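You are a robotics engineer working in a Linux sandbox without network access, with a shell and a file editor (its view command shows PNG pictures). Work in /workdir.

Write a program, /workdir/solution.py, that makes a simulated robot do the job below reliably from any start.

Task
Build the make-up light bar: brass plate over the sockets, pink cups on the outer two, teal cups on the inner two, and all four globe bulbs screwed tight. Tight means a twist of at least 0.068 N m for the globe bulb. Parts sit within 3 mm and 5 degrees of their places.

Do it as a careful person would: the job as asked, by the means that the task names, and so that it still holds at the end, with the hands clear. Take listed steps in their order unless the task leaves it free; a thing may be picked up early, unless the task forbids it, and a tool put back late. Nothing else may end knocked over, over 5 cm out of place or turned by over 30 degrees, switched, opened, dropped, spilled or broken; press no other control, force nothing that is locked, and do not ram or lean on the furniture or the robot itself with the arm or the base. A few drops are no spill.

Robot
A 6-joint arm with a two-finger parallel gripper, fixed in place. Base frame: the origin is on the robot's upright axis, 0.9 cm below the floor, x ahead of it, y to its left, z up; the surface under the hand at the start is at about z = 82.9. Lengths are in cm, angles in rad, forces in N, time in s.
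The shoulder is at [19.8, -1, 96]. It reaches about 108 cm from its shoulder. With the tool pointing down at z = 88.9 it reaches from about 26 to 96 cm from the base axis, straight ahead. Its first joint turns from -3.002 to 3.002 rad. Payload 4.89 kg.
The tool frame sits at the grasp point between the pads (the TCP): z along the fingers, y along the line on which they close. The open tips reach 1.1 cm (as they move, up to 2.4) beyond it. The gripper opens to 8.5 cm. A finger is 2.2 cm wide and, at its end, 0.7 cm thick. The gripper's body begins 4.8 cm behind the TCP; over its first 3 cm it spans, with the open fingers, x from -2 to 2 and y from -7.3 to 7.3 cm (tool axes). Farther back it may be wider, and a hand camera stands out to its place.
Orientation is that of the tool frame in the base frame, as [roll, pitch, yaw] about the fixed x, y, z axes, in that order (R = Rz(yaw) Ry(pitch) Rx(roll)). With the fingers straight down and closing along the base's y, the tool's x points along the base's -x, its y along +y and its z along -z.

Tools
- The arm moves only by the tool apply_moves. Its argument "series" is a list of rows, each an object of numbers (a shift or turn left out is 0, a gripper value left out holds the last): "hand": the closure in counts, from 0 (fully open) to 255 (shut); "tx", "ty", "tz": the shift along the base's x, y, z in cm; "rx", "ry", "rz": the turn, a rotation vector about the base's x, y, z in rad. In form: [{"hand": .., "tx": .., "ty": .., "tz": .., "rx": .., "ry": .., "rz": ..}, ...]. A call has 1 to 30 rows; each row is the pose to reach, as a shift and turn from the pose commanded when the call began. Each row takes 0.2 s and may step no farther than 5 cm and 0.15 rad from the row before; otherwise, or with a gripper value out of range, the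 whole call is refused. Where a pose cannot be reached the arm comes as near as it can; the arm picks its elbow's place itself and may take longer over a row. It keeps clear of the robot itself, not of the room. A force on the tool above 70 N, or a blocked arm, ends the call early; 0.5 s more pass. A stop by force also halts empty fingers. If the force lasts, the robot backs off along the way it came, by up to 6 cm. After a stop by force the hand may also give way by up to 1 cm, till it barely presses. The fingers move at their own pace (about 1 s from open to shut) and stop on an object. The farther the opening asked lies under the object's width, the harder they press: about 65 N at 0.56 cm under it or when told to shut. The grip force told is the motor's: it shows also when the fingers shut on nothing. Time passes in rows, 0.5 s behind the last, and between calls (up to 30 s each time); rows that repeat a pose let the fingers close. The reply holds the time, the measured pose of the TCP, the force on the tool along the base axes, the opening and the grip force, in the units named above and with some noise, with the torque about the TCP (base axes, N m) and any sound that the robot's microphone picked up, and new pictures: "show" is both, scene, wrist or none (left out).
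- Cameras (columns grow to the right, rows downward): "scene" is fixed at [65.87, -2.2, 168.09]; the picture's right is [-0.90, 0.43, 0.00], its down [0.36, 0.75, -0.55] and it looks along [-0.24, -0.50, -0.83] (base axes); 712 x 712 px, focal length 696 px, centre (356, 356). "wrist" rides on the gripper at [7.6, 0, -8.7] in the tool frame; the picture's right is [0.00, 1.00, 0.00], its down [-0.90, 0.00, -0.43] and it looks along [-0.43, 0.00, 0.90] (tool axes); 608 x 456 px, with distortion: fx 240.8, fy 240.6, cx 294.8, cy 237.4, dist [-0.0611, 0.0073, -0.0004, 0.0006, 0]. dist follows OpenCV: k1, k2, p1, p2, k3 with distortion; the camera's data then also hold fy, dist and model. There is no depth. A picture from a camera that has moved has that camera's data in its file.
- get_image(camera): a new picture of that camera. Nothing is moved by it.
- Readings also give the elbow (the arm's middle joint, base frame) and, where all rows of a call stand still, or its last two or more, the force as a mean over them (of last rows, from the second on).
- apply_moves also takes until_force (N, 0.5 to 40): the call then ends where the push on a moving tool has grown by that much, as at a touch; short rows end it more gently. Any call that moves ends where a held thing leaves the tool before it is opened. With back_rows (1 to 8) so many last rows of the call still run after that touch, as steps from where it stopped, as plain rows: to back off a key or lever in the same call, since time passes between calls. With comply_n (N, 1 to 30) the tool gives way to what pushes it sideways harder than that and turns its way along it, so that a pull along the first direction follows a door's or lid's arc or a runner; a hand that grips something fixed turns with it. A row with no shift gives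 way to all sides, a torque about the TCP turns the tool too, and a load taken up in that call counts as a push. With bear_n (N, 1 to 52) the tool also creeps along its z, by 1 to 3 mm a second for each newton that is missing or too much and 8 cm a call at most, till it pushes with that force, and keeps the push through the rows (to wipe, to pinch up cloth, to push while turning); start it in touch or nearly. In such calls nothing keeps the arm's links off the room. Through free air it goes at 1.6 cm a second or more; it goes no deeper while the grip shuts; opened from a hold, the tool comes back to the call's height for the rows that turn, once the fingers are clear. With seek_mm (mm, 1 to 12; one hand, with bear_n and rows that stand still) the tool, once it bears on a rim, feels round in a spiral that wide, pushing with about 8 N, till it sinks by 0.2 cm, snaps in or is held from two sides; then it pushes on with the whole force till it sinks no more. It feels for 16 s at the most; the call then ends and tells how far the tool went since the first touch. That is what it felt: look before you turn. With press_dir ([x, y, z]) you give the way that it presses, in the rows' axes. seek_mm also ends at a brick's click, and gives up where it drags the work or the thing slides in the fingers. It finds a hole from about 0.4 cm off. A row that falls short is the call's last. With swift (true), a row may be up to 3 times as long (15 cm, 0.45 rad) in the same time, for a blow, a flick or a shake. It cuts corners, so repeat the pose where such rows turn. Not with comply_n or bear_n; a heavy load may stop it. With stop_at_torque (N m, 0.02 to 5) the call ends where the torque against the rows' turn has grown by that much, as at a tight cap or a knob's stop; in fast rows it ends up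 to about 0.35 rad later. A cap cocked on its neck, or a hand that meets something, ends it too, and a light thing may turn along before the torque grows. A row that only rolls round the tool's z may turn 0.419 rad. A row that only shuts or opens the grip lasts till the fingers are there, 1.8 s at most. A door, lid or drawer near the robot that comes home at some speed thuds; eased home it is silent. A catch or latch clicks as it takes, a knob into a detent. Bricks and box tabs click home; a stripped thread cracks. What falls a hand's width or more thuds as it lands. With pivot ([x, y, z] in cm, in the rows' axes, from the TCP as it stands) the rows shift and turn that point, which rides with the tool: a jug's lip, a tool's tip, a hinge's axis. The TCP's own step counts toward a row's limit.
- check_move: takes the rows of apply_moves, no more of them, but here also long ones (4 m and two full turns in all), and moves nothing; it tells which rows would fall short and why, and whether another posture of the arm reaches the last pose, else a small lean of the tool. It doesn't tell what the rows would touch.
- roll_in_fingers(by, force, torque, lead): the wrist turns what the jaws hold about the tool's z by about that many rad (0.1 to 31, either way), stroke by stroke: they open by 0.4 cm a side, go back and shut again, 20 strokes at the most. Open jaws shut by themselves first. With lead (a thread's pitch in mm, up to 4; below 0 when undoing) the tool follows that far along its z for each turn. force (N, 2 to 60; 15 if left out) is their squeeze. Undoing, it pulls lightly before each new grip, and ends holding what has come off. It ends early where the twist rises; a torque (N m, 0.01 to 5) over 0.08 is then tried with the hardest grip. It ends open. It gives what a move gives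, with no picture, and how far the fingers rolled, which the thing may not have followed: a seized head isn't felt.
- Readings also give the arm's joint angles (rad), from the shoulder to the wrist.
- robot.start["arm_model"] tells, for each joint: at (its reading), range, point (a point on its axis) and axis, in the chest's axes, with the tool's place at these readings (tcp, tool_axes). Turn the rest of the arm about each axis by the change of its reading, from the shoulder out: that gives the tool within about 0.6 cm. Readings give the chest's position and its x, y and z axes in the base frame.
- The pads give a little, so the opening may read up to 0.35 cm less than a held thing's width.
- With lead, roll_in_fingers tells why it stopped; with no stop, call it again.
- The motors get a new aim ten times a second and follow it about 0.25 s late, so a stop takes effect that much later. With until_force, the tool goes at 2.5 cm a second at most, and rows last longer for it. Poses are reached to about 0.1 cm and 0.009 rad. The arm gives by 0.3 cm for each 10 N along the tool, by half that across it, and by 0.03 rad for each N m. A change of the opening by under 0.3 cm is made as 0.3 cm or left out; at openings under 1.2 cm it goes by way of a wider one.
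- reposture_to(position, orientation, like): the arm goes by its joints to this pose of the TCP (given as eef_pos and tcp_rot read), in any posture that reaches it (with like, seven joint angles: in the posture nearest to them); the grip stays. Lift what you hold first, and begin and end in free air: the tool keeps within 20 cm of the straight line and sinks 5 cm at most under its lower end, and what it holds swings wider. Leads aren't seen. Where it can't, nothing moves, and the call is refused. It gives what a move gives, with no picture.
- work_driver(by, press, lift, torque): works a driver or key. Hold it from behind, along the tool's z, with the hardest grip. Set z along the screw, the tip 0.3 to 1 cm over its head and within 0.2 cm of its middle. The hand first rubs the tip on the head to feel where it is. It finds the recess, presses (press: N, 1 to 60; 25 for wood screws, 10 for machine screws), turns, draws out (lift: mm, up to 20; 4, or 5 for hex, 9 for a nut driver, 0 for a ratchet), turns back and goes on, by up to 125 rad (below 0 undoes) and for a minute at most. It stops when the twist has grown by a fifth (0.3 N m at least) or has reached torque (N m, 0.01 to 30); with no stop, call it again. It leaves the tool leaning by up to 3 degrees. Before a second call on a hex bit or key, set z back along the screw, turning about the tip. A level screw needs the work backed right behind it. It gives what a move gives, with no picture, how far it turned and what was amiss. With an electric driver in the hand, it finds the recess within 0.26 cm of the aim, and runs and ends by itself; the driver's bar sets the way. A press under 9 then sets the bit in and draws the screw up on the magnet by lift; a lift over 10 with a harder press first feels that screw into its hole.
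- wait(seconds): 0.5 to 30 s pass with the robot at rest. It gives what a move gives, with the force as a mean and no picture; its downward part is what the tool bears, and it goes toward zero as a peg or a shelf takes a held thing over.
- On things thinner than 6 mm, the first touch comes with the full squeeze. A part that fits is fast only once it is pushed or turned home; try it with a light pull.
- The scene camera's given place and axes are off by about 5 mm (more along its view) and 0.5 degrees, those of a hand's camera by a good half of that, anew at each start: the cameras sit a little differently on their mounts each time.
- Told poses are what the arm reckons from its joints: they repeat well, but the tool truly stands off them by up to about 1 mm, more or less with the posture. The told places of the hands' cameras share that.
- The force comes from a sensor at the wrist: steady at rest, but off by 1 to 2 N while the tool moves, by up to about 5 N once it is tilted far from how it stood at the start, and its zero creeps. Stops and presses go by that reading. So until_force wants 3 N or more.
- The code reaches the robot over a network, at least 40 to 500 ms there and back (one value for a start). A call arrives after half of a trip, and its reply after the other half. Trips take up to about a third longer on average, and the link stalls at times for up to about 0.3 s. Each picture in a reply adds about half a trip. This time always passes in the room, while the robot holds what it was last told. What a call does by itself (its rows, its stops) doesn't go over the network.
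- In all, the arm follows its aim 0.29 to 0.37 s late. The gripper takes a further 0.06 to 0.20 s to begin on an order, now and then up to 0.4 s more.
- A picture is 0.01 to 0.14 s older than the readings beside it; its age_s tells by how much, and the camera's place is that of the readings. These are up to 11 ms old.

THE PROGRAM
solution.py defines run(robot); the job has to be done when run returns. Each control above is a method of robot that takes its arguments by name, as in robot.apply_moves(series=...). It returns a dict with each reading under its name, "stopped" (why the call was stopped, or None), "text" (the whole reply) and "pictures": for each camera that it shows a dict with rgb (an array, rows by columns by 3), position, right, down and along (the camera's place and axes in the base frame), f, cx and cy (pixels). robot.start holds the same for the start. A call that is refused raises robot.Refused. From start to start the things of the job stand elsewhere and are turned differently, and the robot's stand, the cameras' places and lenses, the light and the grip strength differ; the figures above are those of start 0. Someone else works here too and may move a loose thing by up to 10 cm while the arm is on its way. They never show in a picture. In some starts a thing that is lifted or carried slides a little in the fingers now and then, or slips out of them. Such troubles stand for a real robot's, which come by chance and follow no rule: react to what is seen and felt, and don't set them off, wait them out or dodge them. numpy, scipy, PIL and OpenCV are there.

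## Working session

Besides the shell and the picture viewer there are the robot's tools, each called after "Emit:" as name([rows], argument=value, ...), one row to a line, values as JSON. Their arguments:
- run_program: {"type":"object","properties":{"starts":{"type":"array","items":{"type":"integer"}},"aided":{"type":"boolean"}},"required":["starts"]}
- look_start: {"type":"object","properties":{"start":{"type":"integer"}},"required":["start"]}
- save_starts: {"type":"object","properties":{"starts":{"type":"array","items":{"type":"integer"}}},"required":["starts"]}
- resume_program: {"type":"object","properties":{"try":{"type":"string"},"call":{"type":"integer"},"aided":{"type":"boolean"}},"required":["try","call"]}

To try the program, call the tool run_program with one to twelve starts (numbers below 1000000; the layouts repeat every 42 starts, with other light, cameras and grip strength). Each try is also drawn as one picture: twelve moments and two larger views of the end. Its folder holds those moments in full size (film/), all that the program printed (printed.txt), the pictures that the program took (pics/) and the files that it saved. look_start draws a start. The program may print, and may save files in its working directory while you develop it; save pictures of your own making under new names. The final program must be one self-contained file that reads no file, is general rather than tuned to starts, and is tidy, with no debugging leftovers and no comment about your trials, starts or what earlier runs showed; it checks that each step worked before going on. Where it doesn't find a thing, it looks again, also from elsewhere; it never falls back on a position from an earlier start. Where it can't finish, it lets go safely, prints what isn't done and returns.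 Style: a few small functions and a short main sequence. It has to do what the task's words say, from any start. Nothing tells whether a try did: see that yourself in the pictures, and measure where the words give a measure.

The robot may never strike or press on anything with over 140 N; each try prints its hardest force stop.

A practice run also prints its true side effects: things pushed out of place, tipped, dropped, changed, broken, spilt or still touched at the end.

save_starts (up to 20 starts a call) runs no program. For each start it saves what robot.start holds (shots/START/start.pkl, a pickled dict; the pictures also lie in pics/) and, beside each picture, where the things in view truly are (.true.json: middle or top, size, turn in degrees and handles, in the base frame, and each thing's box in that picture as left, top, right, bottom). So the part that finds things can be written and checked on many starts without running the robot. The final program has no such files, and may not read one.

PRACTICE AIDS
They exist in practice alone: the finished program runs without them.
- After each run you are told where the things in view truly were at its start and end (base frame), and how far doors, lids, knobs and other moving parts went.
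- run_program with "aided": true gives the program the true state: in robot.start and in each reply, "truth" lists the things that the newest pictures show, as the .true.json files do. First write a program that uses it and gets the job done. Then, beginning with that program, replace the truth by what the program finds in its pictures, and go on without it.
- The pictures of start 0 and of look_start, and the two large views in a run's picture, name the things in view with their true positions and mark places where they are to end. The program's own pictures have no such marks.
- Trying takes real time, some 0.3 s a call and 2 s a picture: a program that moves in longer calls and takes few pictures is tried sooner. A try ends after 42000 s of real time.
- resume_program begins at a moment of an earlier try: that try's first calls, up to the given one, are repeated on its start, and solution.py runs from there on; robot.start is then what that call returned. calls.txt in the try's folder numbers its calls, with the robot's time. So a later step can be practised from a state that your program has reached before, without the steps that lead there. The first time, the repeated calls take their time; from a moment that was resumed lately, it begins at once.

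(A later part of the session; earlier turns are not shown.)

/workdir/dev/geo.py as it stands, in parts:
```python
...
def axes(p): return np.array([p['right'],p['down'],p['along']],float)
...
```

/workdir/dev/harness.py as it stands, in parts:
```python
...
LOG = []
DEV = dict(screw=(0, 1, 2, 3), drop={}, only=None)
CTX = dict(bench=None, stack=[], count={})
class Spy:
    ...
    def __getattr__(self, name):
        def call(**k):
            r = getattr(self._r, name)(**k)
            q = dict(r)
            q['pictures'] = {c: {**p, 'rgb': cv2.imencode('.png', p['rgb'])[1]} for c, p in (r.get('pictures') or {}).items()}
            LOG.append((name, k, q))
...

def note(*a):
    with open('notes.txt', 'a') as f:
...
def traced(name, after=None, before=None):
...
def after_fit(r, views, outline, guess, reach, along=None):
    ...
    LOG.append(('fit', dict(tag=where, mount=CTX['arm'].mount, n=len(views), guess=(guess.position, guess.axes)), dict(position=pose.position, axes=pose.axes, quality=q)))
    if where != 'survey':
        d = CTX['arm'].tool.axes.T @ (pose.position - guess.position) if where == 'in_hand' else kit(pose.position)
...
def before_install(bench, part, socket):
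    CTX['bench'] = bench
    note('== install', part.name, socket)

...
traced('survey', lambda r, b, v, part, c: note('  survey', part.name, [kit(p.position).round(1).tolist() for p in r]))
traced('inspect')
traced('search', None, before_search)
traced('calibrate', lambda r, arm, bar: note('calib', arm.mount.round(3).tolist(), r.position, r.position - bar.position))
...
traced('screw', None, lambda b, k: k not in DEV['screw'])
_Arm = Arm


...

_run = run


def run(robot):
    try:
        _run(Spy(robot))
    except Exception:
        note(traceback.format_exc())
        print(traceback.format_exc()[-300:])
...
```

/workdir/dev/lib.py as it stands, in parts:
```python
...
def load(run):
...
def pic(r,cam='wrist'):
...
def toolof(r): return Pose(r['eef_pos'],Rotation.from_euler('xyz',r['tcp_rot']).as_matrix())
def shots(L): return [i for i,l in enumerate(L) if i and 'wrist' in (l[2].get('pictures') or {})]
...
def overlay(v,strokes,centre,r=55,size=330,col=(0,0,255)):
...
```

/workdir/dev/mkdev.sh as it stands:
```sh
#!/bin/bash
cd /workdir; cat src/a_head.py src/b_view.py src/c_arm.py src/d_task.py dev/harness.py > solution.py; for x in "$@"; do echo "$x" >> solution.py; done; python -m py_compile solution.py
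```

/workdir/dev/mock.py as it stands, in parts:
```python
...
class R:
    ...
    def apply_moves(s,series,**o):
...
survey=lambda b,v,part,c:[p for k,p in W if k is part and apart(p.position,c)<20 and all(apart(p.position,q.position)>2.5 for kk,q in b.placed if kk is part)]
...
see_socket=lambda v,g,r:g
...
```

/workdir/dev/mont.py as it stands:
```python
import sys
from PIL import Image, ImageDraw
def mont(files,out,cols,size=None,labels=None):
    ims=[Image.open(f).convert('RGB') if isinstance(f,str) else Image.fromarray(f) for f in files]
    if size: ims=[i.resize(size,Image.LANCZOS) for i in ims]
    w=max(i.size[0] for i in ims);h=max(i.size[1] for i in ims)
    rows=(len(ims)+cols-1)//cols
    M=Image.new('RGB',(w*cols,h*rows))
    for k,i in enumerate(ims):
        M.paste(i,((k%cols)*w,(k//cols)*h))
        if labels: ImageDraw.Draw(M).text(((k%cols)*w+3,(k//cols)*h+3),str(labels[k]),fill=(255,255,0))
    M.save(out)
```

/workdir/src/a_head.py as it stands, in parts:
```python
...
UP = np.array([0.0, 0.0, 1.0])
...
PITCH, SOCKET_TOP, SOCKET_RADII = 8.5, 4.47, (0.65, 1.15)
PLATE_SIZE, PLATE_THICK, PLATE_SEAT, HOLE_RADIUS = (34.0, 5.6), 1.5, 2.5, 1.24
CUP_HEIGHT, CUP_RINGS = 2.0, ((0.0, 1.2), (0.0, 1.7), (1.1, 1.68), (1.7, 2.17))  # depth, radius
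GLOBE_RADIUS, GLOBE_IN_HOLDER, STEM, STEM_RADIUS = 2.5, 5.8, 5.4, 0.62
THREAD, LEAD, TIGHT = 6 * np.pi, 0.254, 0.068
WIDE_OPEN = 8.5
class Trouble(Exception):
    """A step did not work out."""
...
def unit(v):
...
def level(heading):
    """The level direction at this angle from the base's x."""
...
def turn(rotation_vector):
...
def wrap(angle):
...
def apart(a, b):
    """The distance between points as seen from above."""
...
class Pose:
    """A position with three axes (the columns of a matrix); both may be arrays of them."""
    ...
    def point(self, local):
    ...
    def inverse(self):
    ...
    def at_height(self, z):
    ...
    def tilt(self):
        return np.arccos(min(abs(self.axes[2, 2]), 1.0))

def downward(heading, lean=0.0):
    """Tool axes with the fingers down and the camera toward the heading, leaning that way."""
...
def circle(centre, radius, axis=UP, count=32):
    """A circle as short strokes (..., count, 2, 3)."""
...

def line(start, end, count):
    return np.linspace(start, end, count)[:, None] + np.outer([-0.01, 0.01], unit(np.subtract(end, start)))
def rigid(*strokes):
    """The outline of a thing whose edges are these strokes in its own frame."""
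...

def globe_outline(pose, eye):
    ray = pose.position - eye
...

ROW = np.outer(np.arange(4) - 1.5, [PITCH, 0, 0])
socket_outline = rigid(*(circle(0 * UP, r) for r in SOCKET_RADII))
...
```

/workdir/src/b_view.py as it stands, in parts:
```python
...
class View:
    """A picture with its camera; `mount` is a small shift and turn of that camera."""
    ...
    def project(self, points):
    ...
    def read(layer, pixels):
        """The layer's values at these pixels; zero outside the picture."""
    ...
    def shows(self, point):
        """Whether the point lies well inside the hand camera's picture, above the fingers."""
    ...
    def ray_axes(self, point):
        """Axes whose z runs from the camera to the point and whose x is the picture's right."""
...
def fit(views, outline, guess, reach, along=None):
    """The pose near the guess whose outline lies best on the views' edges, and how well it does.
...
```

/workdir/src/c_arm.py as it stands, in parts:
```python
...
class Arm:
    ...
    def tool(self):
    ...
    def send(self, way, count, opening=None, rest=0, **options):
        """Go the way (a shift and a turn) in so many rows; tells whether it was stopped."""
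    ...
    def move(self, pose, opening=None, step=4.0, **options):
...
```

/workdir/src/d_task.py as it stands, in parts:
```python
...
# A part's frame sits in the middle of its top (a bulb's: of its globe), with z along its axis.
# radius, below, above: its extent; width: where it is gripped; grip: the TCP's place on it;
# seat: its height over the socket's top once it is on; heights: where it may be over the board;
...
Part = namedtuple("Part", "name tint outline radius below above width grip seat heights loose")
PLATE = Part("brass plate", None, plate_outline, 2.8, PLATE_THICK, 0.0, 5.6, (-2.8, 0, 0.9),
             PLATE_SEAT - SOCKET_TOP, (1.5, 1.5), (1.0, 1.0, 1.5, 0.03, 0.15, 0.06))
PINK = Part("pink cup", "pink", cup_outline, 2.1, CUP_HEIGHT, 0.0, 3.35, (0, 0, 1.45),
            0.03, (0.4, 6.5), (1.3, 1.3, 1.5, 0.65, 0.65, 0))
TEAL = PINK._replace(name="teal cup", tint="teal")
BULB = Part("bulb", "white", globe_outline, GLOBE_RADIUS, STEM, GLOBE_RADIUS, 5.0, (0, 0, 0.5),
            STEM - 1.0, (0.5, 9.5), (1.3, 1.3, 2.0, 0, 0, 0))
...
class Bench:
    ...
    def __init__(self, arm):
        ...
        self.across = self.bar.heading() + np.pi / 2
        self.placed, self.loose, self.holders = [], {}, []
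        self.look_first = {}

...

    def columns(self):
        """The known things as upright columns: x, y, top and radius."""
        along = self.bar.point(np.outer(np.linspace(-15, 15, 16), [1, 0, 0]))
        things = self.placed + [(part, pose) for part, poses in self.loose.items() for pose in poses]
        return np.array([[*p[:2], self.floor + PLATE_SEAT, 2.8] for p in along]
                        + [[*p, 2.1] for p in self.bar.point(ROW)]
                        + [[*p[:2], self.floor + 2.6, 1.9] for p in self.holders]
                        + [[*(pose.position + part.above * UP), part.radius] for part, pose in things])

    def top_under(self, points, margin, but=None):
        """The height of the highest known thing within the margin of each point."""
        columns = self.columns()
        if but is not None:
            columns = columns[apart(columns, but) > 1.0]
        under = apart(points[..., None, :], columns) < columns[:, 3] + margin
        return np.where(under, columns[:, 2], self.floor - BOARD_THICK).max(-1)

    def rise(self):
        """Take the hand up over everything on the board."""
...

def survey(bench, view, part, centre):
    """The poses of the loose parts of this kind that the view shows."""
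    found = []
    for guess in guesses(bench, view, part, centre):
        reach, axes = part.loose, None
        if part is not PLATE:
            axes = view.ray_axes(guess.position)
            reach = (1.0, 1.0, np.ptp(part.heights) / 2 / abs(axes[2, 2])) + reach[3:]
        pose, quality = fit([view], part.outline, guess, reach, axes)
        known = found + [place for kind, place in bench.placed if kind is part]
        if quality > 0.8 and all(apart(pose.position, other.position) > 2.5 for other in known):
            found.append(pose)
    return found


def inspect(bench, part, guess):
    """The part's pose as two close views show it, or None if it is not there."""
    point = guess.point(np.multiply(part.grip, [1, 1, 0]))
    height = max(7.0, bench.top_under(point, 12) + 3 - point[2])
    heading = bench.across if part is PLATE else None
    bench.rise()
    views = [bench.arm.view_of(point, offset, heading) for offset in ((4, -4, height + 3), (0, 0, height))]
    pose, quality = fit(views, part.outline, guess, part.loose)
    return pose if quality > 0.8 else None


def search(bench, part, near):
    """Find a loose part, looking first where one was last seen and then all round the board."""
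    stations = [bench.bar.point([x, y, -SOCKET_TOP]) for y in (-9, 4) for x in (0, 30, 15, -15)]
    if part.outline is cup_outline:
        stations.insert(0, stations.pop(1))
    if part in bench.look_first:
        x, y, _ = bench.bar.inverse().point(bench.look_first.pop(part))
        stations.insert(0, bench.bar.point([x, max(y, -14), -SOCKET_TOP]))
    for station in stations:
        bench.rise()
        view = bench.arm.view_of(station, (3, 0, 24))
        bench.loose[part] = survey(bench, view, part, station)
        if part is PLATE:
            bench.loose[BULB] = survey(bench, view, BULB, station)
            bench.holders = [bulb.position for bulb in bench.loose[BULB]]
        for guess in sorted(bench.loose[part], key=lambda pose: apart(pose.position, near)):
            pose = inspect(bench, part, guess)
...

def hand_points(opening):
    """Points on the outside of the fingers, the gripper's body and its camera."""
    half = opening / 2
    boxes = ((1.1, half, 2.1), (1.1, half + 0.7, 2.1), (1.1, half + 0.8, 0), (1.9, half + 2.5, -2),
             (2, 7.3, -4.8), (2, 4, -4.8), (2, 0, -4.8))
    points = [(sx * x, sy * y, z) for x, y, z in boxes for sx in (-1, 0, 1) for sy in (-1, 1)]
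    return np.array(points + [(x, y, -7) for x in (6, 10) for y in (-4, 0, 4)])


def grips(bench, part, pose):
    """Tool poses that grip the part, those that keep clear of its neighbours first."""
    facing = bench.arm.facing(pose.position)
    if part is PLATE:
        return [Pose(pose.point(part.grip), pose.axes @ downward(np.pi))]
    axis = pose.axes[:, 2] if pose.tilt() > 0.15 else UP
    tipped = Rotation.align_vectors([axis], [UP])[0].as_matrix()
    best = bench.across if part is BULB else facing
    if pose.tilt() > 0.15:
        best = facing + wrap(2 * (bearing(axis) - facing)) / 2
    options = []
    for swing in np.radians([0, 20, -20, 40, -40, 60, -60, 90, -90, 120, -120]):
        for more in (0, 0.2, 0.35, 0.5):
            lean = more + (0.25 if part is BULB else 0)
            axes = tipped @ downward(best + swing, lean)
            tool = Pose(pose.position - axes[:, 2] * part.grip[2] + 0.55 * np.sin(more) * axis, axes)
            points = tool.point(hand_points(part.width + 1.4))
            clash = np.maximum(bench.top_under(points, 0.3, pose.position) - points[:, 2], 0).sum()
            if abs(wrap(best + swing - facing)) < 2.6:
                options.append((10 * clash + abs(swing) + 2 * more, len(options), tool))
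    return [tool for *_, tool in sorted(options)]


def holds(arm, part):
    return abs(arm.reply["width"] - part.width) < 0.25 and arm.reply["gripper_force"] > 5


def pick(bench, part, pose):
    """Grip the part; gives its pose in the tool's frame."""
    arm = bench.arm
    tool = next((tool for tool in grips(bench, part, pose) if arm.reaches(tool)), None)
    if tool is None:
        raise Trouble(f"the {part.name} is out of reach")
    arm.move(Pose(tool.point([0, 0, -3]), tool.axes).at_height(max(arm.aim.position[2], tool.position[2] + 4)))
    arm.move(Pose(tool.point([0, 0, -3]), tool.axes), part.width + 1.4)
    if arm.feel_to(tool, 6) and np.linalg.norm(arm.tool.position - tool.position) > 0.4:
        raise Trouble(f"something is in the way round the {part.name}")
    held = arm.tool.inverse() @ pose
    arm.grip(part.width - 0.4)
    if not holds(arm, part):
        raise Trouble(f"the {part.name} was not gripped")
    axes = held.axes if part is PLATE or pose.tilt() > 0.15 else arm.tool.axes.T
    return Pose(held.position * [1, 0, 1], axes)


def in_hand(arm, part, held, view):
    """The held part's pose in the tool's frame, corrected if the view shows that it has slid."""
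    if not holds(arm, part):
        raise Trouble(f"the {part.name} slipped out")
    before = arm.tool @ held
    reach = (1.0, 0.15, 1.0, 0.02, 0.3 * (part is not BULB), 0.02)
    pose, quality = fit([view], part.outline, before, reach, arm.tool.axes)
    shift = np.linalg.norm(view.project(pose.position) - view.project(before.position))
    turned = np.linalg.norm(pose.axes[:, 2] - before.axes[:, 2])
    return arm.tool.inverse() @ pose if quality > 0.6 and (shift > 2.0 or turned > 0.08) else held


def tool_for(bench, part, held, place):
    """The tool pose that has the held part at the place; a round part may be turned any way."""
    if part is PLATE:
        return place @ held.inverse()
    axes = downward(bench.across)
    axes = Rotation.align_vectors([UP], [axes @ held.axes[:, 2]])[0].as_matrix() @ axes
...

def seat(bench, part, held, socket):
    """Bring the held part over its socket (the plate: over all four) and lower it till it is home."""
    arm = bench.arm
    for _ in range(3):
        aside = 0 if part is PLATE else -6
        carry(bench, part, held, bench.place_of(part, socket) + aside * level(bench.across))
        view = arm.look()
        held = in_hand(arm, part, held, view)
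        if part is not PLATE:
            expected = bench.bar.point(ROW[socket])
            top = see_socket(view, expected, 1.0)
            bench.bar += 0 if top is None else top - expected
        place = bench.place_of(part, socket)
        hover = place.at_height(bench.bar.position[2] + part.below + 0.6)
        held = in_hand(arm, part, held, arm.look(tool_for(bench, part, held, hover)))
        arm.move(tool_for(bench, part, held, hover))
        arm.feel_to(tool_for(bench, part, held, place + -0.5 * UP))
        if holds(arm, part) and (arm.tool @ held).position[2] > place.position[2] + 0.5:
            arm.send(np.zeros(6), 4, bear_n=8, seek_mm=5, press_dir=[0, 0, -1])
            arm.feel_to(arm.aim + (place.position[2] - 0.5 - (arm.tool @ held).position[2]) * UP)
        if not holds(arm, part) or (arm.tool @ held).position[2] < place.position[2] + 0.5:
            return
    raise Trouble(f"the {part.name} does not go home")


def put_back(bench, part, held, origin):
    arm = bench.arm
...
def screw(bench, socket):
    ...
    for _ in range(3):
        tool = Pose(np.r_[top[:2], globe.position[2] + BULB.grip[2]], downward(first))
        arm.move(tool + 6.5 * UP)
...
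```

View /workdir/dev/m1.png

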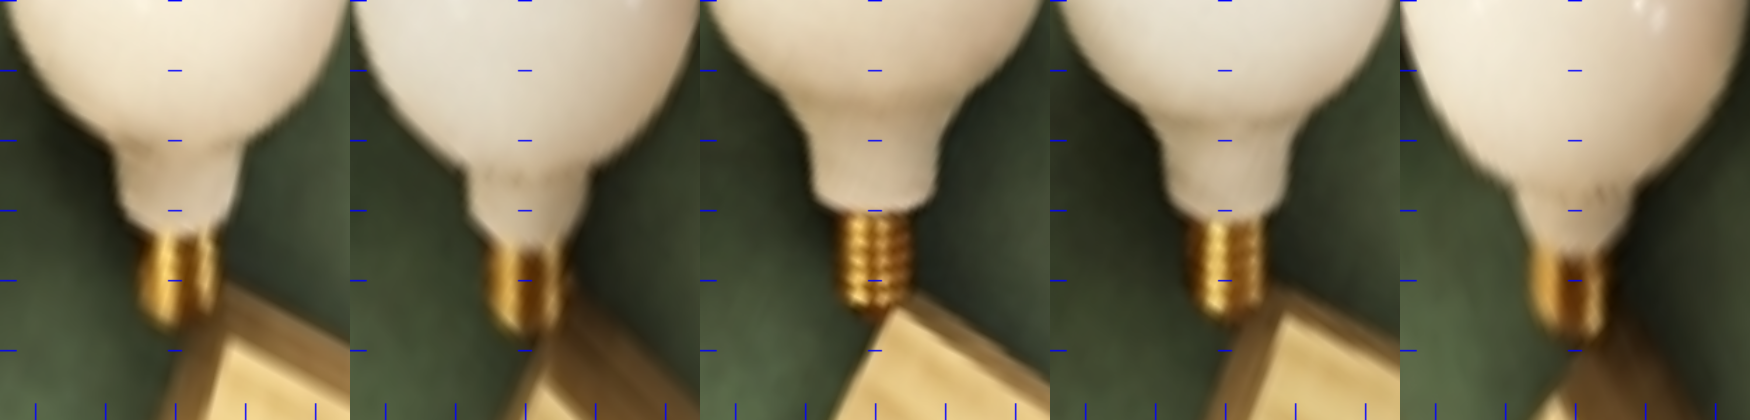

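```bash
cd /workdir; python - <<'E'
s=open('src/a_head.py').read()
s=s.replace('''CUP_HEIGHT, CUP_RINGS = 2.0, ((0.0, 1.2), (0.0, 1.7), (1.1, 1.68), (1.7, 2.17))  # depth, radius
GLOBE_RADIUS, GLOBE_IN_HOLDER, STEM, STEM_RADIUS = 2.5, 5.8, 5.4, 0.62
''','''CUP_HEIGHT, CUP_RADII, CUP_SKIRT = 2.0, (1.2, 1.7), ((1.1, 1.68), (1.7, 2.17))  # depth, radius
GLOBE_RADIUS, STEM, STEM_STEPS = 2.5, 5.4, ((2.9, 3.6, 0.89), (4.1, 5.2, 0.56))  # from, to, radius
''')
s=s.replace('''def line(start, end, count):''','''def near_half(depth, radius, count):
    """The half of a ring round z that lies toward x."""
    ring = circle(-depth * UP, radius, count=2 * count)
    return ring[ring[:, 0, 0] > 0]


def line(start, end, count):''')
s=s.replace('''def globe_outline(pose, eye):''','''def turned(*strokes):
    """The outline of a thing that is round about its z; the strokes are those seen from its x."""
    def outline(pose, eye):
        z = pose.axes[..., 2]
        y = unit(np.cross(z, eye - pose.position))
        return rigid(*strokes)(Pose(pose.position, np.stack([np.cross(y, z), y, z], -1)), eye)
    return outline


def globe_outline(pose, eye):''')
a=s.index('ROW = np.outer')
s=s[:a]+'''def stem_outline(pose, eye):
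    """A bulb's neck and base; strokes that the globe hides get no length."""
    strokes = bare_stem_outline(pose, eye)
    starts = strokes[..., :1, :]
    aside = np.cross(unit(starts - eye), (pose.position - eye)[..., None, None, :])
    return np.where(np.linalg.norm(aside, axis=-1, keepdims=True) < GLOBE_RADIUS + 0.1, starts, strokes)


ROW = np.outer(np.arange(4) - 1.5, [PITCH, 0, 0])
socket_outline = rigid(*(circle(0 * UP, r) for r in SOCKET_RADII))
plate_outline = rigid(*(circle(hole, HOLE_RADIUS) for hole in ROW),
                      *(line([-16, y, 0], [16, y, 0], 24) for y in (-PLATE_SIZE[1] / 2, PLATE_SIZE[1] / 2)))
cup_outline = turned(*(circle(0 * UP, r) for r in CUP_RADII), *(near_half(*ring, 16) for ring in CUP_SKIRT))
bare_stem_outline = turned(*(near_half(end, r, 8) for _, end, r in STEM_STEPS),
                           *(line([0, y, -start], [0, y, -end], 5) for start, end, r in STEM_STEPS for y in (-r, r)))
'''
open('src/a_head.py','w').write(s)
E
cd dev; cat > t18.py <<'E'
from lib import *
R={}; ims=[];lab=[]
for d in sorted(glob.glob('/workdir/runs/018*')):
    run=d.split('/')[-1]; L=load(run); S=shots(L); held=None
    for i,(n,k,r) in enumerate(L):
        if n!='fit' or k['tag'] not in ('in_hand','inspect'): continue
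        js=[s for s in S if s<i][-k['n']:]; V=[View(pic(L[j][2]),k['mount']) for j in js]; rep=L[js[-1]][2]; tool=toolof(rep)
        g=Pose(*k['guess'])
        if k['tag']=='in_hand':
            w=rep['width']
            if abs(w-5.6)<.2: continue
            if L[i-2][0]=='fit' or L[i-3][0]=='fit': g=tool@held
            held=tool.inverse()@g
            if w<4:
                p,q=fit(V,cup_outline,g,(1,.15,1,.02,.3,.02),tool.axes); key='cup hand'; q2=0
            else:
                p,q=fit(V,globe_outline,g,(1,.15,1,0,0,0),tool.axes)
                p,q2=fit(V,stem_outline,p,(0,0,0,.4,.4,0),tool.axes); key='bulb hand'
                if len(ims)<12 and i%3==0: ims.append(overlay(V[0],stem_outline(p,V[0].eye),p.point([0,0,-4]),30,240)); lab.append('%.2f'%q2)
            b=2 if w<4 else 5.4
            R.setdefault(key,[]).append([q,q2,*(tool.axes.T@(p.position-g.position)),*(tool.axes.T@(p.point([0,0,-b])-g.point([0,0,-b]))),np.linalg.norm(p.axes[:,2]-g.axes[:,2]),np.linalg.norm(V[0].project(p.position)-V[0].project(g.position))])
        else:
            T=[t for t in rep['truth'] if 'centre' in t and t['name'][:4] in('flut','glob','bras')]; t=min(T,key=lambda t:np.linalg.norm(t['centre']-r['position']))
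            if t['name'][0]=='f':
                p,q=fit(V,cup_outline,g,PINK.loose); R.setdefault('cup insp',[]).append([q,*(p.point([0,0,-1])-t['centre']),np.degrees(p.tilt())-t['tilt']])
            elif t['name'][0]=='g':
                p,q=fit(V,stem_outline,Pose(r['position']),(0,0,0,2,2,0)); R.setdefault('stem upright',[]).append([q,p.tilt()])
for k in R: print(k,len(R[k])); print(np.percentile(R[k],[0,10,50,90,100],axis=0).round(2))
L=load('020_start9'); M=np.array([0.1359, 0.0905, 0.1311, 0.0026, 0.0028, -0.0014])
for I in ((11,13),(15,18),(13,21),(9,11)):
    V=[View(pic(L[i][2]),M) for i in I]
    g,q=fit(V,globe_outline,Pose([22.2,-66.8,85.5]),(1.5,1.5,1,0,0,0)); p,q2=fit(V,stem_outline,g,(0,0,0,2,2,0)); print(q,q2,p.axes[:,2])
    ims.append(overlay(V[0],stem_outline(p,V[0].eye),p.point([0,0,-4]),30,240)); lab.append('%.2f'%q2)
mont(ims,'m1.png',8,labels=lab)
E
time python t18.py
```

```text
cup insp 40
[[ 0.89 -0.13 -0.1  -0.25  0.18]
 [ 0.96 -0.1  -0.04 -0.12  0.41]
 [ 1.09 -0.02  0.03 -0.01  1.05]
 [ 1.29  0.07  0.09  0.14  2.57]
 [ 1.36  0.13  0.13  0.22  3.01]]
cup hand 40
[[ 0.86  0.    0.02 -0.02 -0.22  0.02 -0.02 -0.23  0.    0.33]
 [ 0.98  0.    0.04 -0.01 -0.13  0.04 -0.02 -0.13  0.01  0.38]
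 [ 1.04  0.    0.08  0.02 -0.08  0.1   0.02 -0.08  0.01  0.72]
 [ 1.19  0.    0.14  0.06 -0.01  0.16  0.05 -0.01  0.02  1.51]
 [ 1.24  0.    0.19  0.07  0.01  0.24  0.08  0.01  0.03  2.14]]
stem upright 45
[[0.28 0.6 ]
 [0.31 0.98]
 [0.34 1.26]
 [0.4  1.49]
 [0.42 1.54]]
bulb hand 40
[[ 0.88  0.57 -0.19 -0.02 -0.39 -0.13 -0.07 -0.7   0.01  0.2 ]
 [ 0.95  0.62 -0.15 -0.01 -0.07 -0.07 -0.04 -0.34  0.01  0.48]
 [ 1.04  0.66 -0.08  0.01  0.    0.27  0.01 -0.13  0.07  1.36]
 [ 1.12  0.72 -0.02  0.05  0.07  0.86  0.06  0.04  0.17  2.45]
 [ 1.15  0.74  0.13  0.06  0.11  1.    0.12  0.08  0.19  3.27]]
1.4315774 0.75845814 [0.415 0.821 0.393]
1.3598579 0.9158976 [0.407 0.822 0.398]
1.412447 0.61069703 [0.401 0.827 0.395]
1.4250464 0.87165564 [0.417 0.825 0.382]
real	0m55.245s
user	0m55.028s
sys	0m0.536s
```

View /workdir/dev/m1.png

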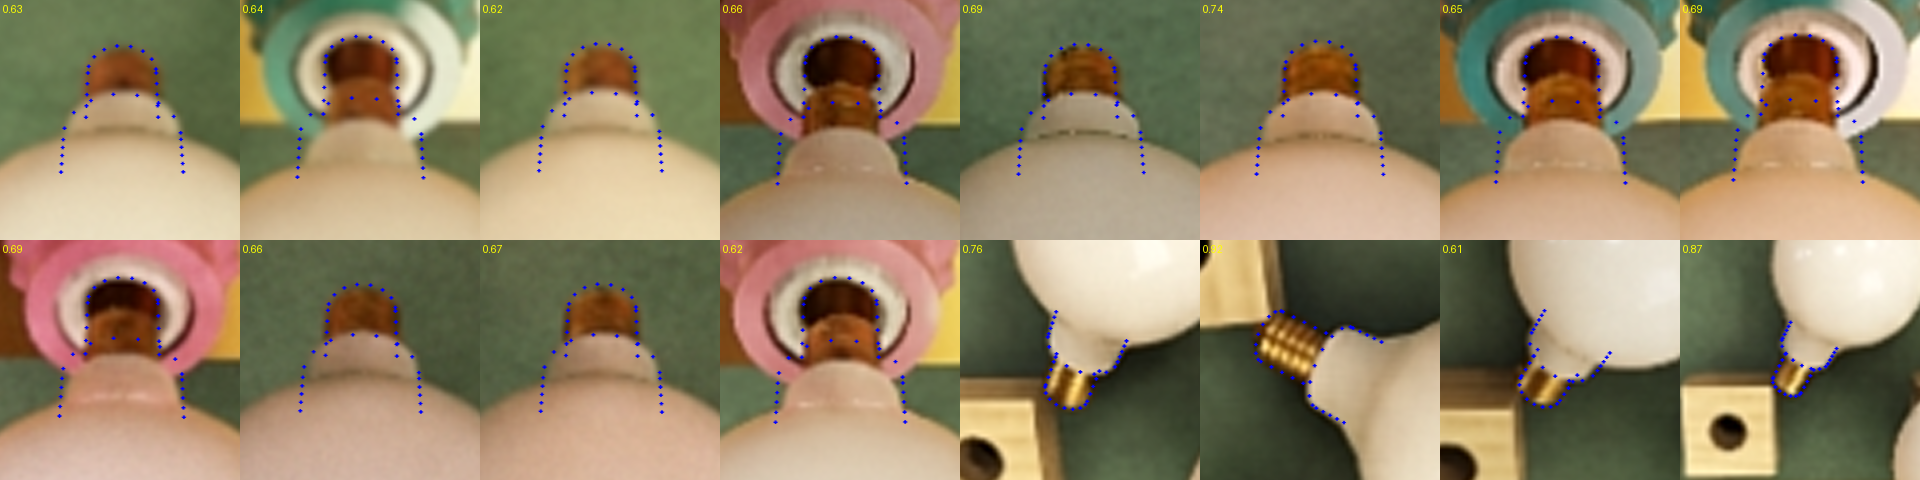

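```bash
cd /workdir; python - <<'E'
s=open('src/d_task.py').read()
def between(a,b,new):
    global s
    i=s.index(a); j=s.index(b,i); s=s[:i]+new+s[j:]
s=s.replace("5.6, (-2.8, 0, 0.9),","5.6, 0.9,").replace("3.35, (0, 0, 1.45),","3.35, 1.45,").replace("5.0, (0, 0, 0.5),","5.0, 0.5,")
s=s.replace("(1.0, 1.0, 1.5, 0.03, 0.15, 0.06)","(1.0, 1.0, 1.5, 0.9, 0.2, 0.06)")
s=s.replace("grip: the TCP's place on it;","grip: the TCP's height over it;").replace("BULB.grip[2]","BULB.grip")
s=s.replace("self.placed, self.loose, self.holders = [], {}, []\n        self.look_first = {}","self.placed, self.loose, self.holders = [], {}, []\n        self.look_first, self.bumps = {}, []")
between('    def columns(self)','    def rise(self)','''    def columns(self):
        """The known things as upright columns: x, y, top, radius and whether the top is a dome."""
        along = self.bar.point(np.outer(np.linspace(-15, 15, 16), [1, 0, 0]))
        things = self.placed + [(part, pose) for part, poses in self.loose.items() for pose in poses]
        return np.array([[*p[:2], self.floor + (PLATE_SEAT if self.placed else 1.0), 2.7, 0] for p in along]
                        + [[*p, SOCKET_RADII[1], 0] for p in self.bar.point(ROW)]
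                        + [[*p[:2], self.floor + HOLDER_TOP, 1.9, 0] for p in self.holders]
                        + [[*(pose.position + part.above * UP), part.radius, part is BULB] for part, pose in things])

    def top_under(self, points, margin):
        """The height of the highest known thing within the margin of each point."""
        columns = self.columns()
        top, radius, dome = columns[:, 2:].T
        out = np.maximum(apart(points[..., None, :], columns) - margin, 0)
        sag = dome * (radius - np.sqrt(np.maximum(radius ** 2 - out ** 2, 0)))
        return np.where(out < radius, top - sag, 0).max(-1)

''')
between('def survey(','def search(','''def survey(bench, view, part, centre):
    """The poses of the loose parts of this kind that the view shows."""
    found = []
    for guess in guesses(bench, view, part, centre):
        reach, axes = part.loose, None
        if part is not PLATE:
            axes = view.ray_axes(guess.position)
            reach = (1.0, 1.0, np.ptp(part.heights) / 2 / abs(axes[2, 2])) + reach[3:]
        pose, quality = fit([view], part.outline, guess, reach, axes)
        known = found + [place for kind, place in bench.placed if kind is part]
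        if quality > 0.8 and all(np.linalg.norm(pose.position - other.position) > 2.5 for other in known):
            found.append(pose)
    return found


def with_stem(views, globe, reach):
    """A bulb's pose, turned to where its stem shows; unturned where the globe hides that."""
    pose, quality = fit(views, stem_outline, globe, (0, 0, 0, reach, reach, 0))
    return pose if quality > 0.52 else globe


def inspect(bench, part, guess):
    """The part's pose as close views show it, or None if it is not there."""
    point = guess.position
    height = max(7.0, bench.top_under(point, 12) + 3 - point[2])
    heading = bench.across if part is PLATE else bench.arm.facing(point)
    bench.rise()
    views = []
    for stations in ([(0, (4, -4, height + 3)), (0, (0, 0, height))],
                     [(1.6, (2, 0, height + 2)), (-1.6, (2, 0, height + 2))]):
        views += [bench.arm.view_of(point, offset, heading + side) for side, offset in stations]
        pose, quality = fit(views, part.outline, guess, part.loose)
        if part is BULB:
            pose = with_stem(views, Pose(pose.position), 2.0)
        lying = part is BULB and pose.position[2] < bench.floor + STEM - 0.6
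        if quality > 0.8 and not (lying and pose.tilt() < 0.1):
            return pose
        if quality < 0.55:
            break
    return None


''')
between('def hand_points(','def holds(','''def hand_points(opening):
    """Points on the outside of the fingers, the gripper's body and its camera."""
    half = opening / 2
    tip = 2.5 - 1.4 * (opening / WIDE_OPEN) ** 2
    corners = ((1.1, half, tip), (1.1, half + 0.7, tip), (1.1, half + 0.8, -0.5), (1.9, half + 2.2, -2.5),
               (2, half / 2 + 5.2, -5), (2, half / 2 + 5.2, -8), (2, 3.5, -4.8), (2, 0, -4.8), (4, 3, -9), (4, 3, -16))
    points = [(sx * x, sy * y, z) for x, y, z in corners for sx in (-1, 0, 1) for sy in (-1, 1)]
    return np.array(points + [(x, y, -7.5) for x in (6, 10) for y in (-4, 0, 4)])


def ways_to_grip(part, pose):
    """Tool poses that would grip the part, each with how awkward it makes the carrying."""
    if part is PLATE:
        for x in np.arange(-8.4, 8.5, 1.4):
            for heading in (np.pi, 0):
                yield pose @ Pose([x, 0, part.grip], downward(heading)), 0.1 * abs(x) + 0.01 * (heading == 0)
        return
    least = 0.25 if part is BULB else 0.0  # so that the camera sees a bulb's stem past its globe
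    for lean in least + np.array([0, 0.2, 0.35, 0.5, 0.7, 0.9][:4 if part is BULB else 6]):
        for heading in np.radians(np.arange(0, 360, 10)):
            axes = downward(heading, lean)
            lift = 0 if part is BULB else 0.55 * np.sin(lean)
            yield pose @ Pose(lift * UP - part.grip * axes[:, 2], axes), 2 * (lean - least)


def best_grip(bench, part, pose):
    """The handiest tool pose within reach that grips the part and keeps clear of other things."""
    facing, ground = bench.arm.facing(pose.position), min(bench.floor, pose.position[2] - 1.5)
    options = []
    for tool, cost in ways_to_grip(part, pose):
        points = tool.point(hand_points(part.width + 1.4))
        clash = np.maximum(np.maximum(bench.top_under(points, 0.2), ground) - points[:, 2], 0).sum()
        swing = abs(wrap(tool.heading() - facing))
        bumps = sum(apart(bump.position, tool.position) < 1.5 and np.linalg.norm(bump.axes - tool.axes) < 0.7
                    for bump in bench.bumps)
        cost += 3 * clash + 3 * bumps + 3 * tool.tilt() ** 2 + 0.3 * swing
        if swing < 2.9 and tool.axes[2, 2] < -0.45:
            options.append((cost, len(options), tool))
    for *_, tool in sorted(options)[:60]:
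        if bench.arm.reaches(tool):
            return tool
    raise Trouble(f"the {part.name} is out of reach")


''')
between('def pick(','def tool_for(','''def pick(bench, part, pose):
    """Grip the part; gives its pose in the tool's frame."""
    arm = bench.arm
    if pose.tilt() < 0.08:
        pose = Pose(pose.position, turn(pose.heading() * UP))
    tool = best_grip(bench, part, pose)
    before = Pose(tool.point([0, 0, -3]), tool.axes)
    arm.move(arm.aim + 8 * np.sin(tool.tilt()) * UP)
    arm.move(before.at_height(max(arm.aim.position[2], before.position[2])), part.width + 1.4)
    touched = arm.feel_to(before, 6) or arm.feel_to(tool, 6)
    if touched and np.linalg.norm(arm.tool.position - tool.position) > 0.4:
        bench.bumps.append(tool)
        raise Trouble(f"something is in the way round the {part.name}")
    held = arm.tool.inverse() @ pose
    arm.grip(part.width - 0.4)
    if not holds(arm, part):
        raise Trouble(f"the {part.name} was not gripped")
    return Pose(held.position * [1, 0, 1], held.axes)


def in_hand(arm, part, held, view):
    """The held part's pose in the tool's frame, corrected if the view shows that it has slid."""
    if not holds(arm, part):
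        raise Trouble(f"the {part.name} slipped out")
    before = arm.tool @ held
    turns = (0, 0, 0) if part is BULB else (0.03, 0.4, 0.03)
    pose, quality = fit([view], part.outline, before, (1.0, 0.15, 1.0) + turns, arm.tool.axes)
    if part is BULB:
        pose = with_stem([view], pose, 0.4)
    marks = ROW[1:3] if part is PLATE else np.outer([0, -part.below], UP)
    shift = np.linalg.norm(view.project(pose.point(marks)) - view.project(before.point(marks)), axis=1).max()
    return arm.tool.inverse() @ pose if quality > 0.6 and shift > 2.5 else held


''')
between('def seat(','def put_back(','''def seat(bench, part, held, socket):
    """Bring the held part over its socket (the plate: over all four) and lower it till it is home."""
    arm = bench.arm
    for _ in range(3):
        aside = 0 if part is PLATE else -4
        carry(bench, part, held, bench.place_of(part, socket) + aside * level(bench.across))
        view = arm.look()
        held = in_hand(arm, part, held, view)
        if part is not PLATE:
            expected = bench.bar.point(ROW[socket])
            top = see_socket(view, expected, 1.0)
            bench.bar += 0 if top is None else top - expected
        place = bench.place_of(part, socket)
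        arm.move(tool_for(bench, part, held, place.at_height(bench.bar.position[2] + part.below + 0.9)), step=2)
        arm.feel_to(tool_for(bench, part, held, place + -0.5 * UP))
        if holds(arm, part) and (arm.tool @ held).position[2] > place.position[2] + 0.5:
            arm.send(np.zeros(6), 4, bear_n=8, seek_mm=5, press_dir=[0, 0, -1])
            arm.feel_to(arm.aim + (place.position[2] - 0.5 - (arm.tool @ held).position[2]) * UP)
        if not holds(arm, part) or (arm.tool @ held).position[2] < place.position[2] + 0.5:
            return
    raise Trouble(f"the {part.name} does not go home")


''')
s=s.replace('''        bench.loose[part] = survey(bench, view, part, station)
        if part is PLATE:
            bench.loose[BULB] = survey(bench, view, BULB, station)
            bench.holders = [bulb.position for bulb in bench.loose[BULB]]
''','''        bench.loose[part] = survey(bench, view, part, station)
        if not bench.holders:
            bench.loose[BULB] = survey(bench, view, BULB, station)
            bench.holders = [bulb.position for bulb in bench.loose[BULB]]
''')
open('src/d_task.py','w').write(s)
s=open('src/a_head.py').read()
s=s.replace("GLOBE_RADIUS, STEM, STEM_STEPS","HOLDER_TOP = 2.2\nGLOBE_RADIUS, STEM, STEM_STEPS")
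s=s.replace("return np.arccos(min(abs(self.axes[2, 2]), 1.0))","return np.arccos(min(abs(self.axes[2, 2]), 1.0))")
open('src/a_head.py','w').write(s)

s=open('dev/harness.py').read()
s=s.replace('''            r = getattr(self._r, name)(**k)
''','''            if name == 'apply_moves':
                inject(k)
            r = getattr(self._r, name)(**k)
''')
s=s.replace('''def note(*a):''','''DROP_RNG = np.random.default_rng()


def inject(k):
    rows = k['series']; arm = CTX['arm']; key = CTX.get('key')
    if CTX['stack'][-1:] != ['carry'] or CTX['stack'][-2] != 'seat' or DEV['drop'].get(key, 0) <= 0 or np.hypot(rows[-1]['tx'], rows[-1]['ty']) < 4:
        return
    DEV['drop'][key] -= 1
    w = arm.reply['width']
    if key[0] != 'brass plate' and DROP_RNG.random() < DEV.get('late', .3):
        d = 4 * level(CTX['bench'].across)
        rows += [{**rows[-1], 'tx': rows[-1]['tx'] + d[0] * f, 'ty': rows[-1]['ty'] + d[1] * f} for f in (.5, 1)]
        j = len(rows) - int(DROP_RNG.integers(1, 4))
    else:
        j = int(DROP_RNG.integers(0, max(len(rows) - 1, 1)))
    rows += [dict(rows[-1]) for _ in range(3)]
    if DEV.get('late', .3) and len(rows) < 29:
        pass
    del rows[30:]
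    for i, row in enumerate(rows):
        if i >= j:
            row['hand'] = 255 * (1 - (w + (1.2 if w < 4 else .5) if i < j + 3 else w - .4) / 8.5)
    note('INJECT', key, j, len(rows) - 3)
    CTX['resync'] = True


def note(*a):''')
s=s.replace('''            q = dict(r)
''','''            if CTX.pop('resync', False):
                r = self._r.apply_moves(series=[{'tz': 0.0}] * 3)
                if r['gripper_force'] < 5 or True:
                    CTX['arm'].reply = r; CTX['arm'].aim = CTX['arm'].tool
                    LOG.append((name, k, r))
                    raise Trouble('dropped')
            q = dict(r)
''')
s=s.replace('''    CTX['bench'] = bench
''','''    CTX['bench'] = bench; CTX['key'] = (part.name, socket)
    if DEV['only'] and part.name not in DEV['only']:
        return True
''')
s=s.replace("traced('inspect')","traced('inspect')\ntraced('with_stem')")
s=s.replace("    if where != 'survey':","    if where != 'survey' and (where != 'with_stem' or q > .45):")
open('dev/harness.py','w').write(s)
E
dev/mkdev.sh "DEV['screw']=(1,)"; N=700 python dev/mock.py 1 "W[5][1]=K@Pose((-10,-2,2.5),turn([1.17,0,0])); W[0][1]=K@Pose((0,4.7,2.2),turn([.43,0,0]))"; grep picked /tmp/notes.txt
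```

```text
sition)<1: s.h=(x,s.t.inverse()@x[1])
                                                     ~~~~~~~~~~^^^^^^^^^^^
  File "<string>", line 71, in point
ValueError: matmul: Input operand 1 has a mismatch in its core dimension 0, with gufunc signature (n?,k),(k,m?)->(n?,m?) (size 1 is different from 3)

in run
  File "<string>", line 955, in g
  File "<string>", line 762, in install
  File "<string>", line 955, in g
  File "<string>", line 667, in pick
  File "<string>", line 388, in grip
  File "<string>", line 350, in send
  File "<string>", line 877, in call
  File "/workdir/dev/mock.py", line 24, in apply_moves
    if not s.h and s.w<x[0].width and np.linalg.norm(x[1].point(x[0].grip)-s.t.position)<1: s.h=(x,s.t.inverse()@x[1])
                                                     ~~~~~~~~~~^^^^^^^^^^^
  File "<string>", line 71, in point
ValueError: matmul: Input operand 1 has a mismatch in its core dimension 0, with gufunc signature (n?,k),(k,m?)->(n?,m?) (size 1 is different from 3)


[([0.0, 4.7, 2.2], np.float64(0.43)), ([33.0, -3.3, 2.0], np.float64(0.0)), ([33.0, 3.3, 2.0], np.float64(0.0)), ([33.0, -9.9, 2.0], np.float64(0.0)), ([35.0, 13.0, 1.6], np.float64(0.4)), ([-10.0, -2.0, 2.5], np.float64(1.17)), ([1.2, -9.2, 5.8], np.float64(0.0)), ([-6.8, -9.2, 5.8], np.float64(0.0)), ([-14.8, -9.2, 5.8], np.float64(0.0))]
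```

```bash
cd /workdir; sed -i 's/np.linalg.norm(x\[1\].point(x\[0\].grip)-s.t.position)<1:/np.linalg.norm((x[1].inverse().point(s.t.point([0,0,x[0].grip])))*[x[0] is not PLATE,1,1])<1:/' dev/mock.py; N=300 python dev/mock.py 1 "W[5][1]=K@Pose((-10,-2,2.5),turn([1.17,0,0])); W[0][1]=K@Pose((0,4.7,2.2),turn([.43,0,0]))"; grep picked /tmp/notes.txt;  N=10 python dev/mock.py 1 "W[5][1]=K@Pose((-10,-2,2.5),turn([-1.17,0,0])); W[4][1]=K@Pose((20,0,1.65),turn([1.83,0,0]))"; grep picked /tmp/notes.txt; wc -l solution.py src/*
```

```text
File "<string>", line 555, in with_stem
  File "/workdir/dev/mock.py", line 37, in fit
    p=min([p for k,p in W if k.outline is outline],key=lambda p:np.linalg.norm(p.position-guess.position)); return p,float(np.linalg.norm(p.position-guess.position)<2)
ValueError: min() iterable argument is empty

ile "<string>", line 555, in with_stem
  File "/workdir/dev/mock.py", line 37, in fit
    p=min([p for k,p in W if k.outline is outline],key=lambda p:np.linalg.norm(p.position-guess.position)); return p,float(np.linalg.norm(p.position-guess.position)<2)
ValueError: min() iterable argument is empty


[([0.0, 9.0, 2.6], np.float64(0.0)), ([-12.7, 9.0, 4.6], np.float64(0.0)), ([-4.3, 9.0, 4.6], np.float64(0.0)), ([4.3, 9.0, 4.6], np.float64(0.0)), ([12.8, 9.0, 4.6], np.float64(0.0)), ([-10.0, -2.0, 2.5], np.float64(1.17)), ([1.2, -9.2, 5.8], np.float64(0.0)), ([-6.8, -9.2, 5.8], np.float64(0.0)), ([-14.8, -9.2, 5.8], np.float64(0.0))]
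15 27   picked 5.6 20 [-0.   0.   0.9] lean 0.43 head -180
43 69   picked 3.35 20 [ 0.   -0.    1.45] lean 0.00 head 130
71 116   picked 3.35 20 [-0.   -0.    1.45] lean 0.40 head 122
99 156   picked 3.35 20 [ 0.   -0.    1.45] lean 0.00 head 130
127 198   picked 3.35 20 [0.   0.   1.45] lean 0.00 head 120
File "<string>", line 555, in with_stem
  File "/workdir/dev/mock.py", line 37, in fit
    p=min([p for k,p in W if k.outline is outline],key=lambda p:np.linalg.norm(p.position-guess.position)); return p,float(np.linalg.norm(p.position-guess.position)<2)
ValueError: min() iterable argument is empty

is empty


[([0.0, 9.0, 2.6], np.float64(0.0)), ([12.8, 9.0, 4.6], np.float64(0.0)), ([-4.3, 9.0, 4.6], np.float64(0.0)), ([4.3, 9.0, 4.6], np.float64(0.0)), ([-12.7, 9.0, 4.6], np.float64(0.0)), ([-10.0, -2.0, 2.5], np.float64(1.17)), ([1.2, -9.2, 5.8], np.float64(0.0)), ([-6.8, -9.2, 5.8], np.float64(0.0)), ([-14.8, -9.2, 5.8], np.float64(0.0))]
15 25   picked 5.6 20 [0.  0.  0.9] lean 0.00 head -180
43 73   picked 3.35 20 [0.34 0.   1.72] lean 0.93 head 90
71 116   picked 3.35 20 [ 0.   -0.    1.45] lean 0.00 head 130
99 157   picked 3.35 20 [ 0.   -0.    1.45] lean 0.00 head 130
127 199   picked 3.35 20 [0.   0.   1.45] lean 0.00 head 120
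 1029 solution.py
  150 src/a_head.py
  172 src/b_view.py
   93 src/c_arm.py
  443 src/d_task.py
 1887 total
```

```bash
cd /workdir; sed -i 's/if k.outline is outline\]/if k.outline is outline or outline is stem_outline and k is BULB]/' dev/mock.py
python - <<'E'
s=open('/workdir/dev/harness.py').read()
s=s.replace("_Arm = Arm\n","""_install = install


def install(bench, part, socket):
    try:
        _install(bench, part, socket)
    except Trouble as t:
        if not DEV['drop']:
            raise
        print('FAILED', part.name, socket, t)
        bench.rise()


def drops(plate, cup, bulb):
    DEV['screw'] = ()
    DEV['drop'] = {('brass plate', None): plate, **{(c, k): cup for c in ('pink cup', 'teal cup') for k in range(4)}, **{('bulb', k): bulb for k in range(4)}}


_Arm = Arm
""")
s=s.replace("""_run = run
""","""_run = run
_print = print


def print(*a, **k):
    if 'file' in k or not str(a[0]).startswith('trying again: dropped'):
        _print(*a, **k)
""")
open('/workdir/dev/harness.py','w').write(s)
E
dev/mkdev.sh "drops(1,1,1)";  N=10 python dev/mock.py 1 "DEV['drop']={}; W[5][1]=K@Pose((-10,-2,2.5),turn([-1.17,0,0])); W[6][1]=K@Pose((0,-2,2.5),turn([1.17,0,0]))"; grep picked /tmp/notes.txt | tail -4; N=600 python dev/mock.py 1
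```

```text
The light bar is built.
[0, 0, 0]

[([0.0, 9.0, 2.6], np.float64(0.0)), ([-12.7, 9.0, 4.6], np.float64(0.0)), ([-4.3, 9.0, 4.6], np.float64(0.0)), ([4.3, 9.0, 4.6], np.float64(0.0)), ([12.8, 9.0, 4.6], np.float64(0.0)), ([-12.7, 9.0, 8.9], np.float64(0.0)), ([-4.2, 9.0, 8.9], np.float64(0.0)), ([4.3, 9.0, 8.9], np.float64(0.0)), ([12.8, 9.0, 8.9], np.float64(0.0))]
156 246   picked 5.0 20 [0.  0.  0.5] lean 0.44 head -98
185 295   picked 5.0 20 [0.  0.  0.5] lean 0.42 head 90
213 337   picked 5.0 20 [ 0.  -0.   0.5] lean 0.25 head 100
241 379   picked 5.0 20 [0.  0.  0.5] lean 0.25 head 90
The light bar is built.
385 572 == install bulb 2
399 592   picked 5.0 20 [0.  0.  0.5] lean 0.25 head 100
401 595 INJECT ('bulb', 2) 5 8
402 600 TROUBLE in carry dropped
402 600 TROUBLE in seat dropped
411 611 TRUTH []
425 631   picked 5.0 20 [ 0.  -0.   0.5] lean 0.25 head 112
431 641   seated [0.   0.   0.03] [0, 0, 0]
439 650 == install bulb 3
453 671   picked 5.0 20 [0.  0.  0.5] lean 0.25 head 110
455 674 INJECT ('bulb', 3) 4 6
456 679 TROUBLE in carry dropped
456 679 TROUBLE in seat dropped
465 689 TRUTH []
479 710   picked 5.0 20 [-0.  -0.   0.5] lean 0.25 head 117
485 720   seated [0.   0.   0.03] [0, 0, 0]

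[([0.0, 9.0, 2.6], np.float64(0.0)), ([-12.7, 9.0, 4.6], np.float64(0.0)), ([-4.3, 9.0, 4.6], np.float64(0.0)), ([4.3, 9.0, 4.6], np.float64(0.0)), ([12.8, 9.0, 4.6], np.float64(0.0)), ([12.7, 9.0, 8.9], np.float64(0.0)), ([4.2, 9.0, 8.9], np.float64(0.0)), ([-4.3, 9.0, 8.9], np.float64(0.0)), ([-12.7, 9.0, 8.9], np.float64(0.0))]
```

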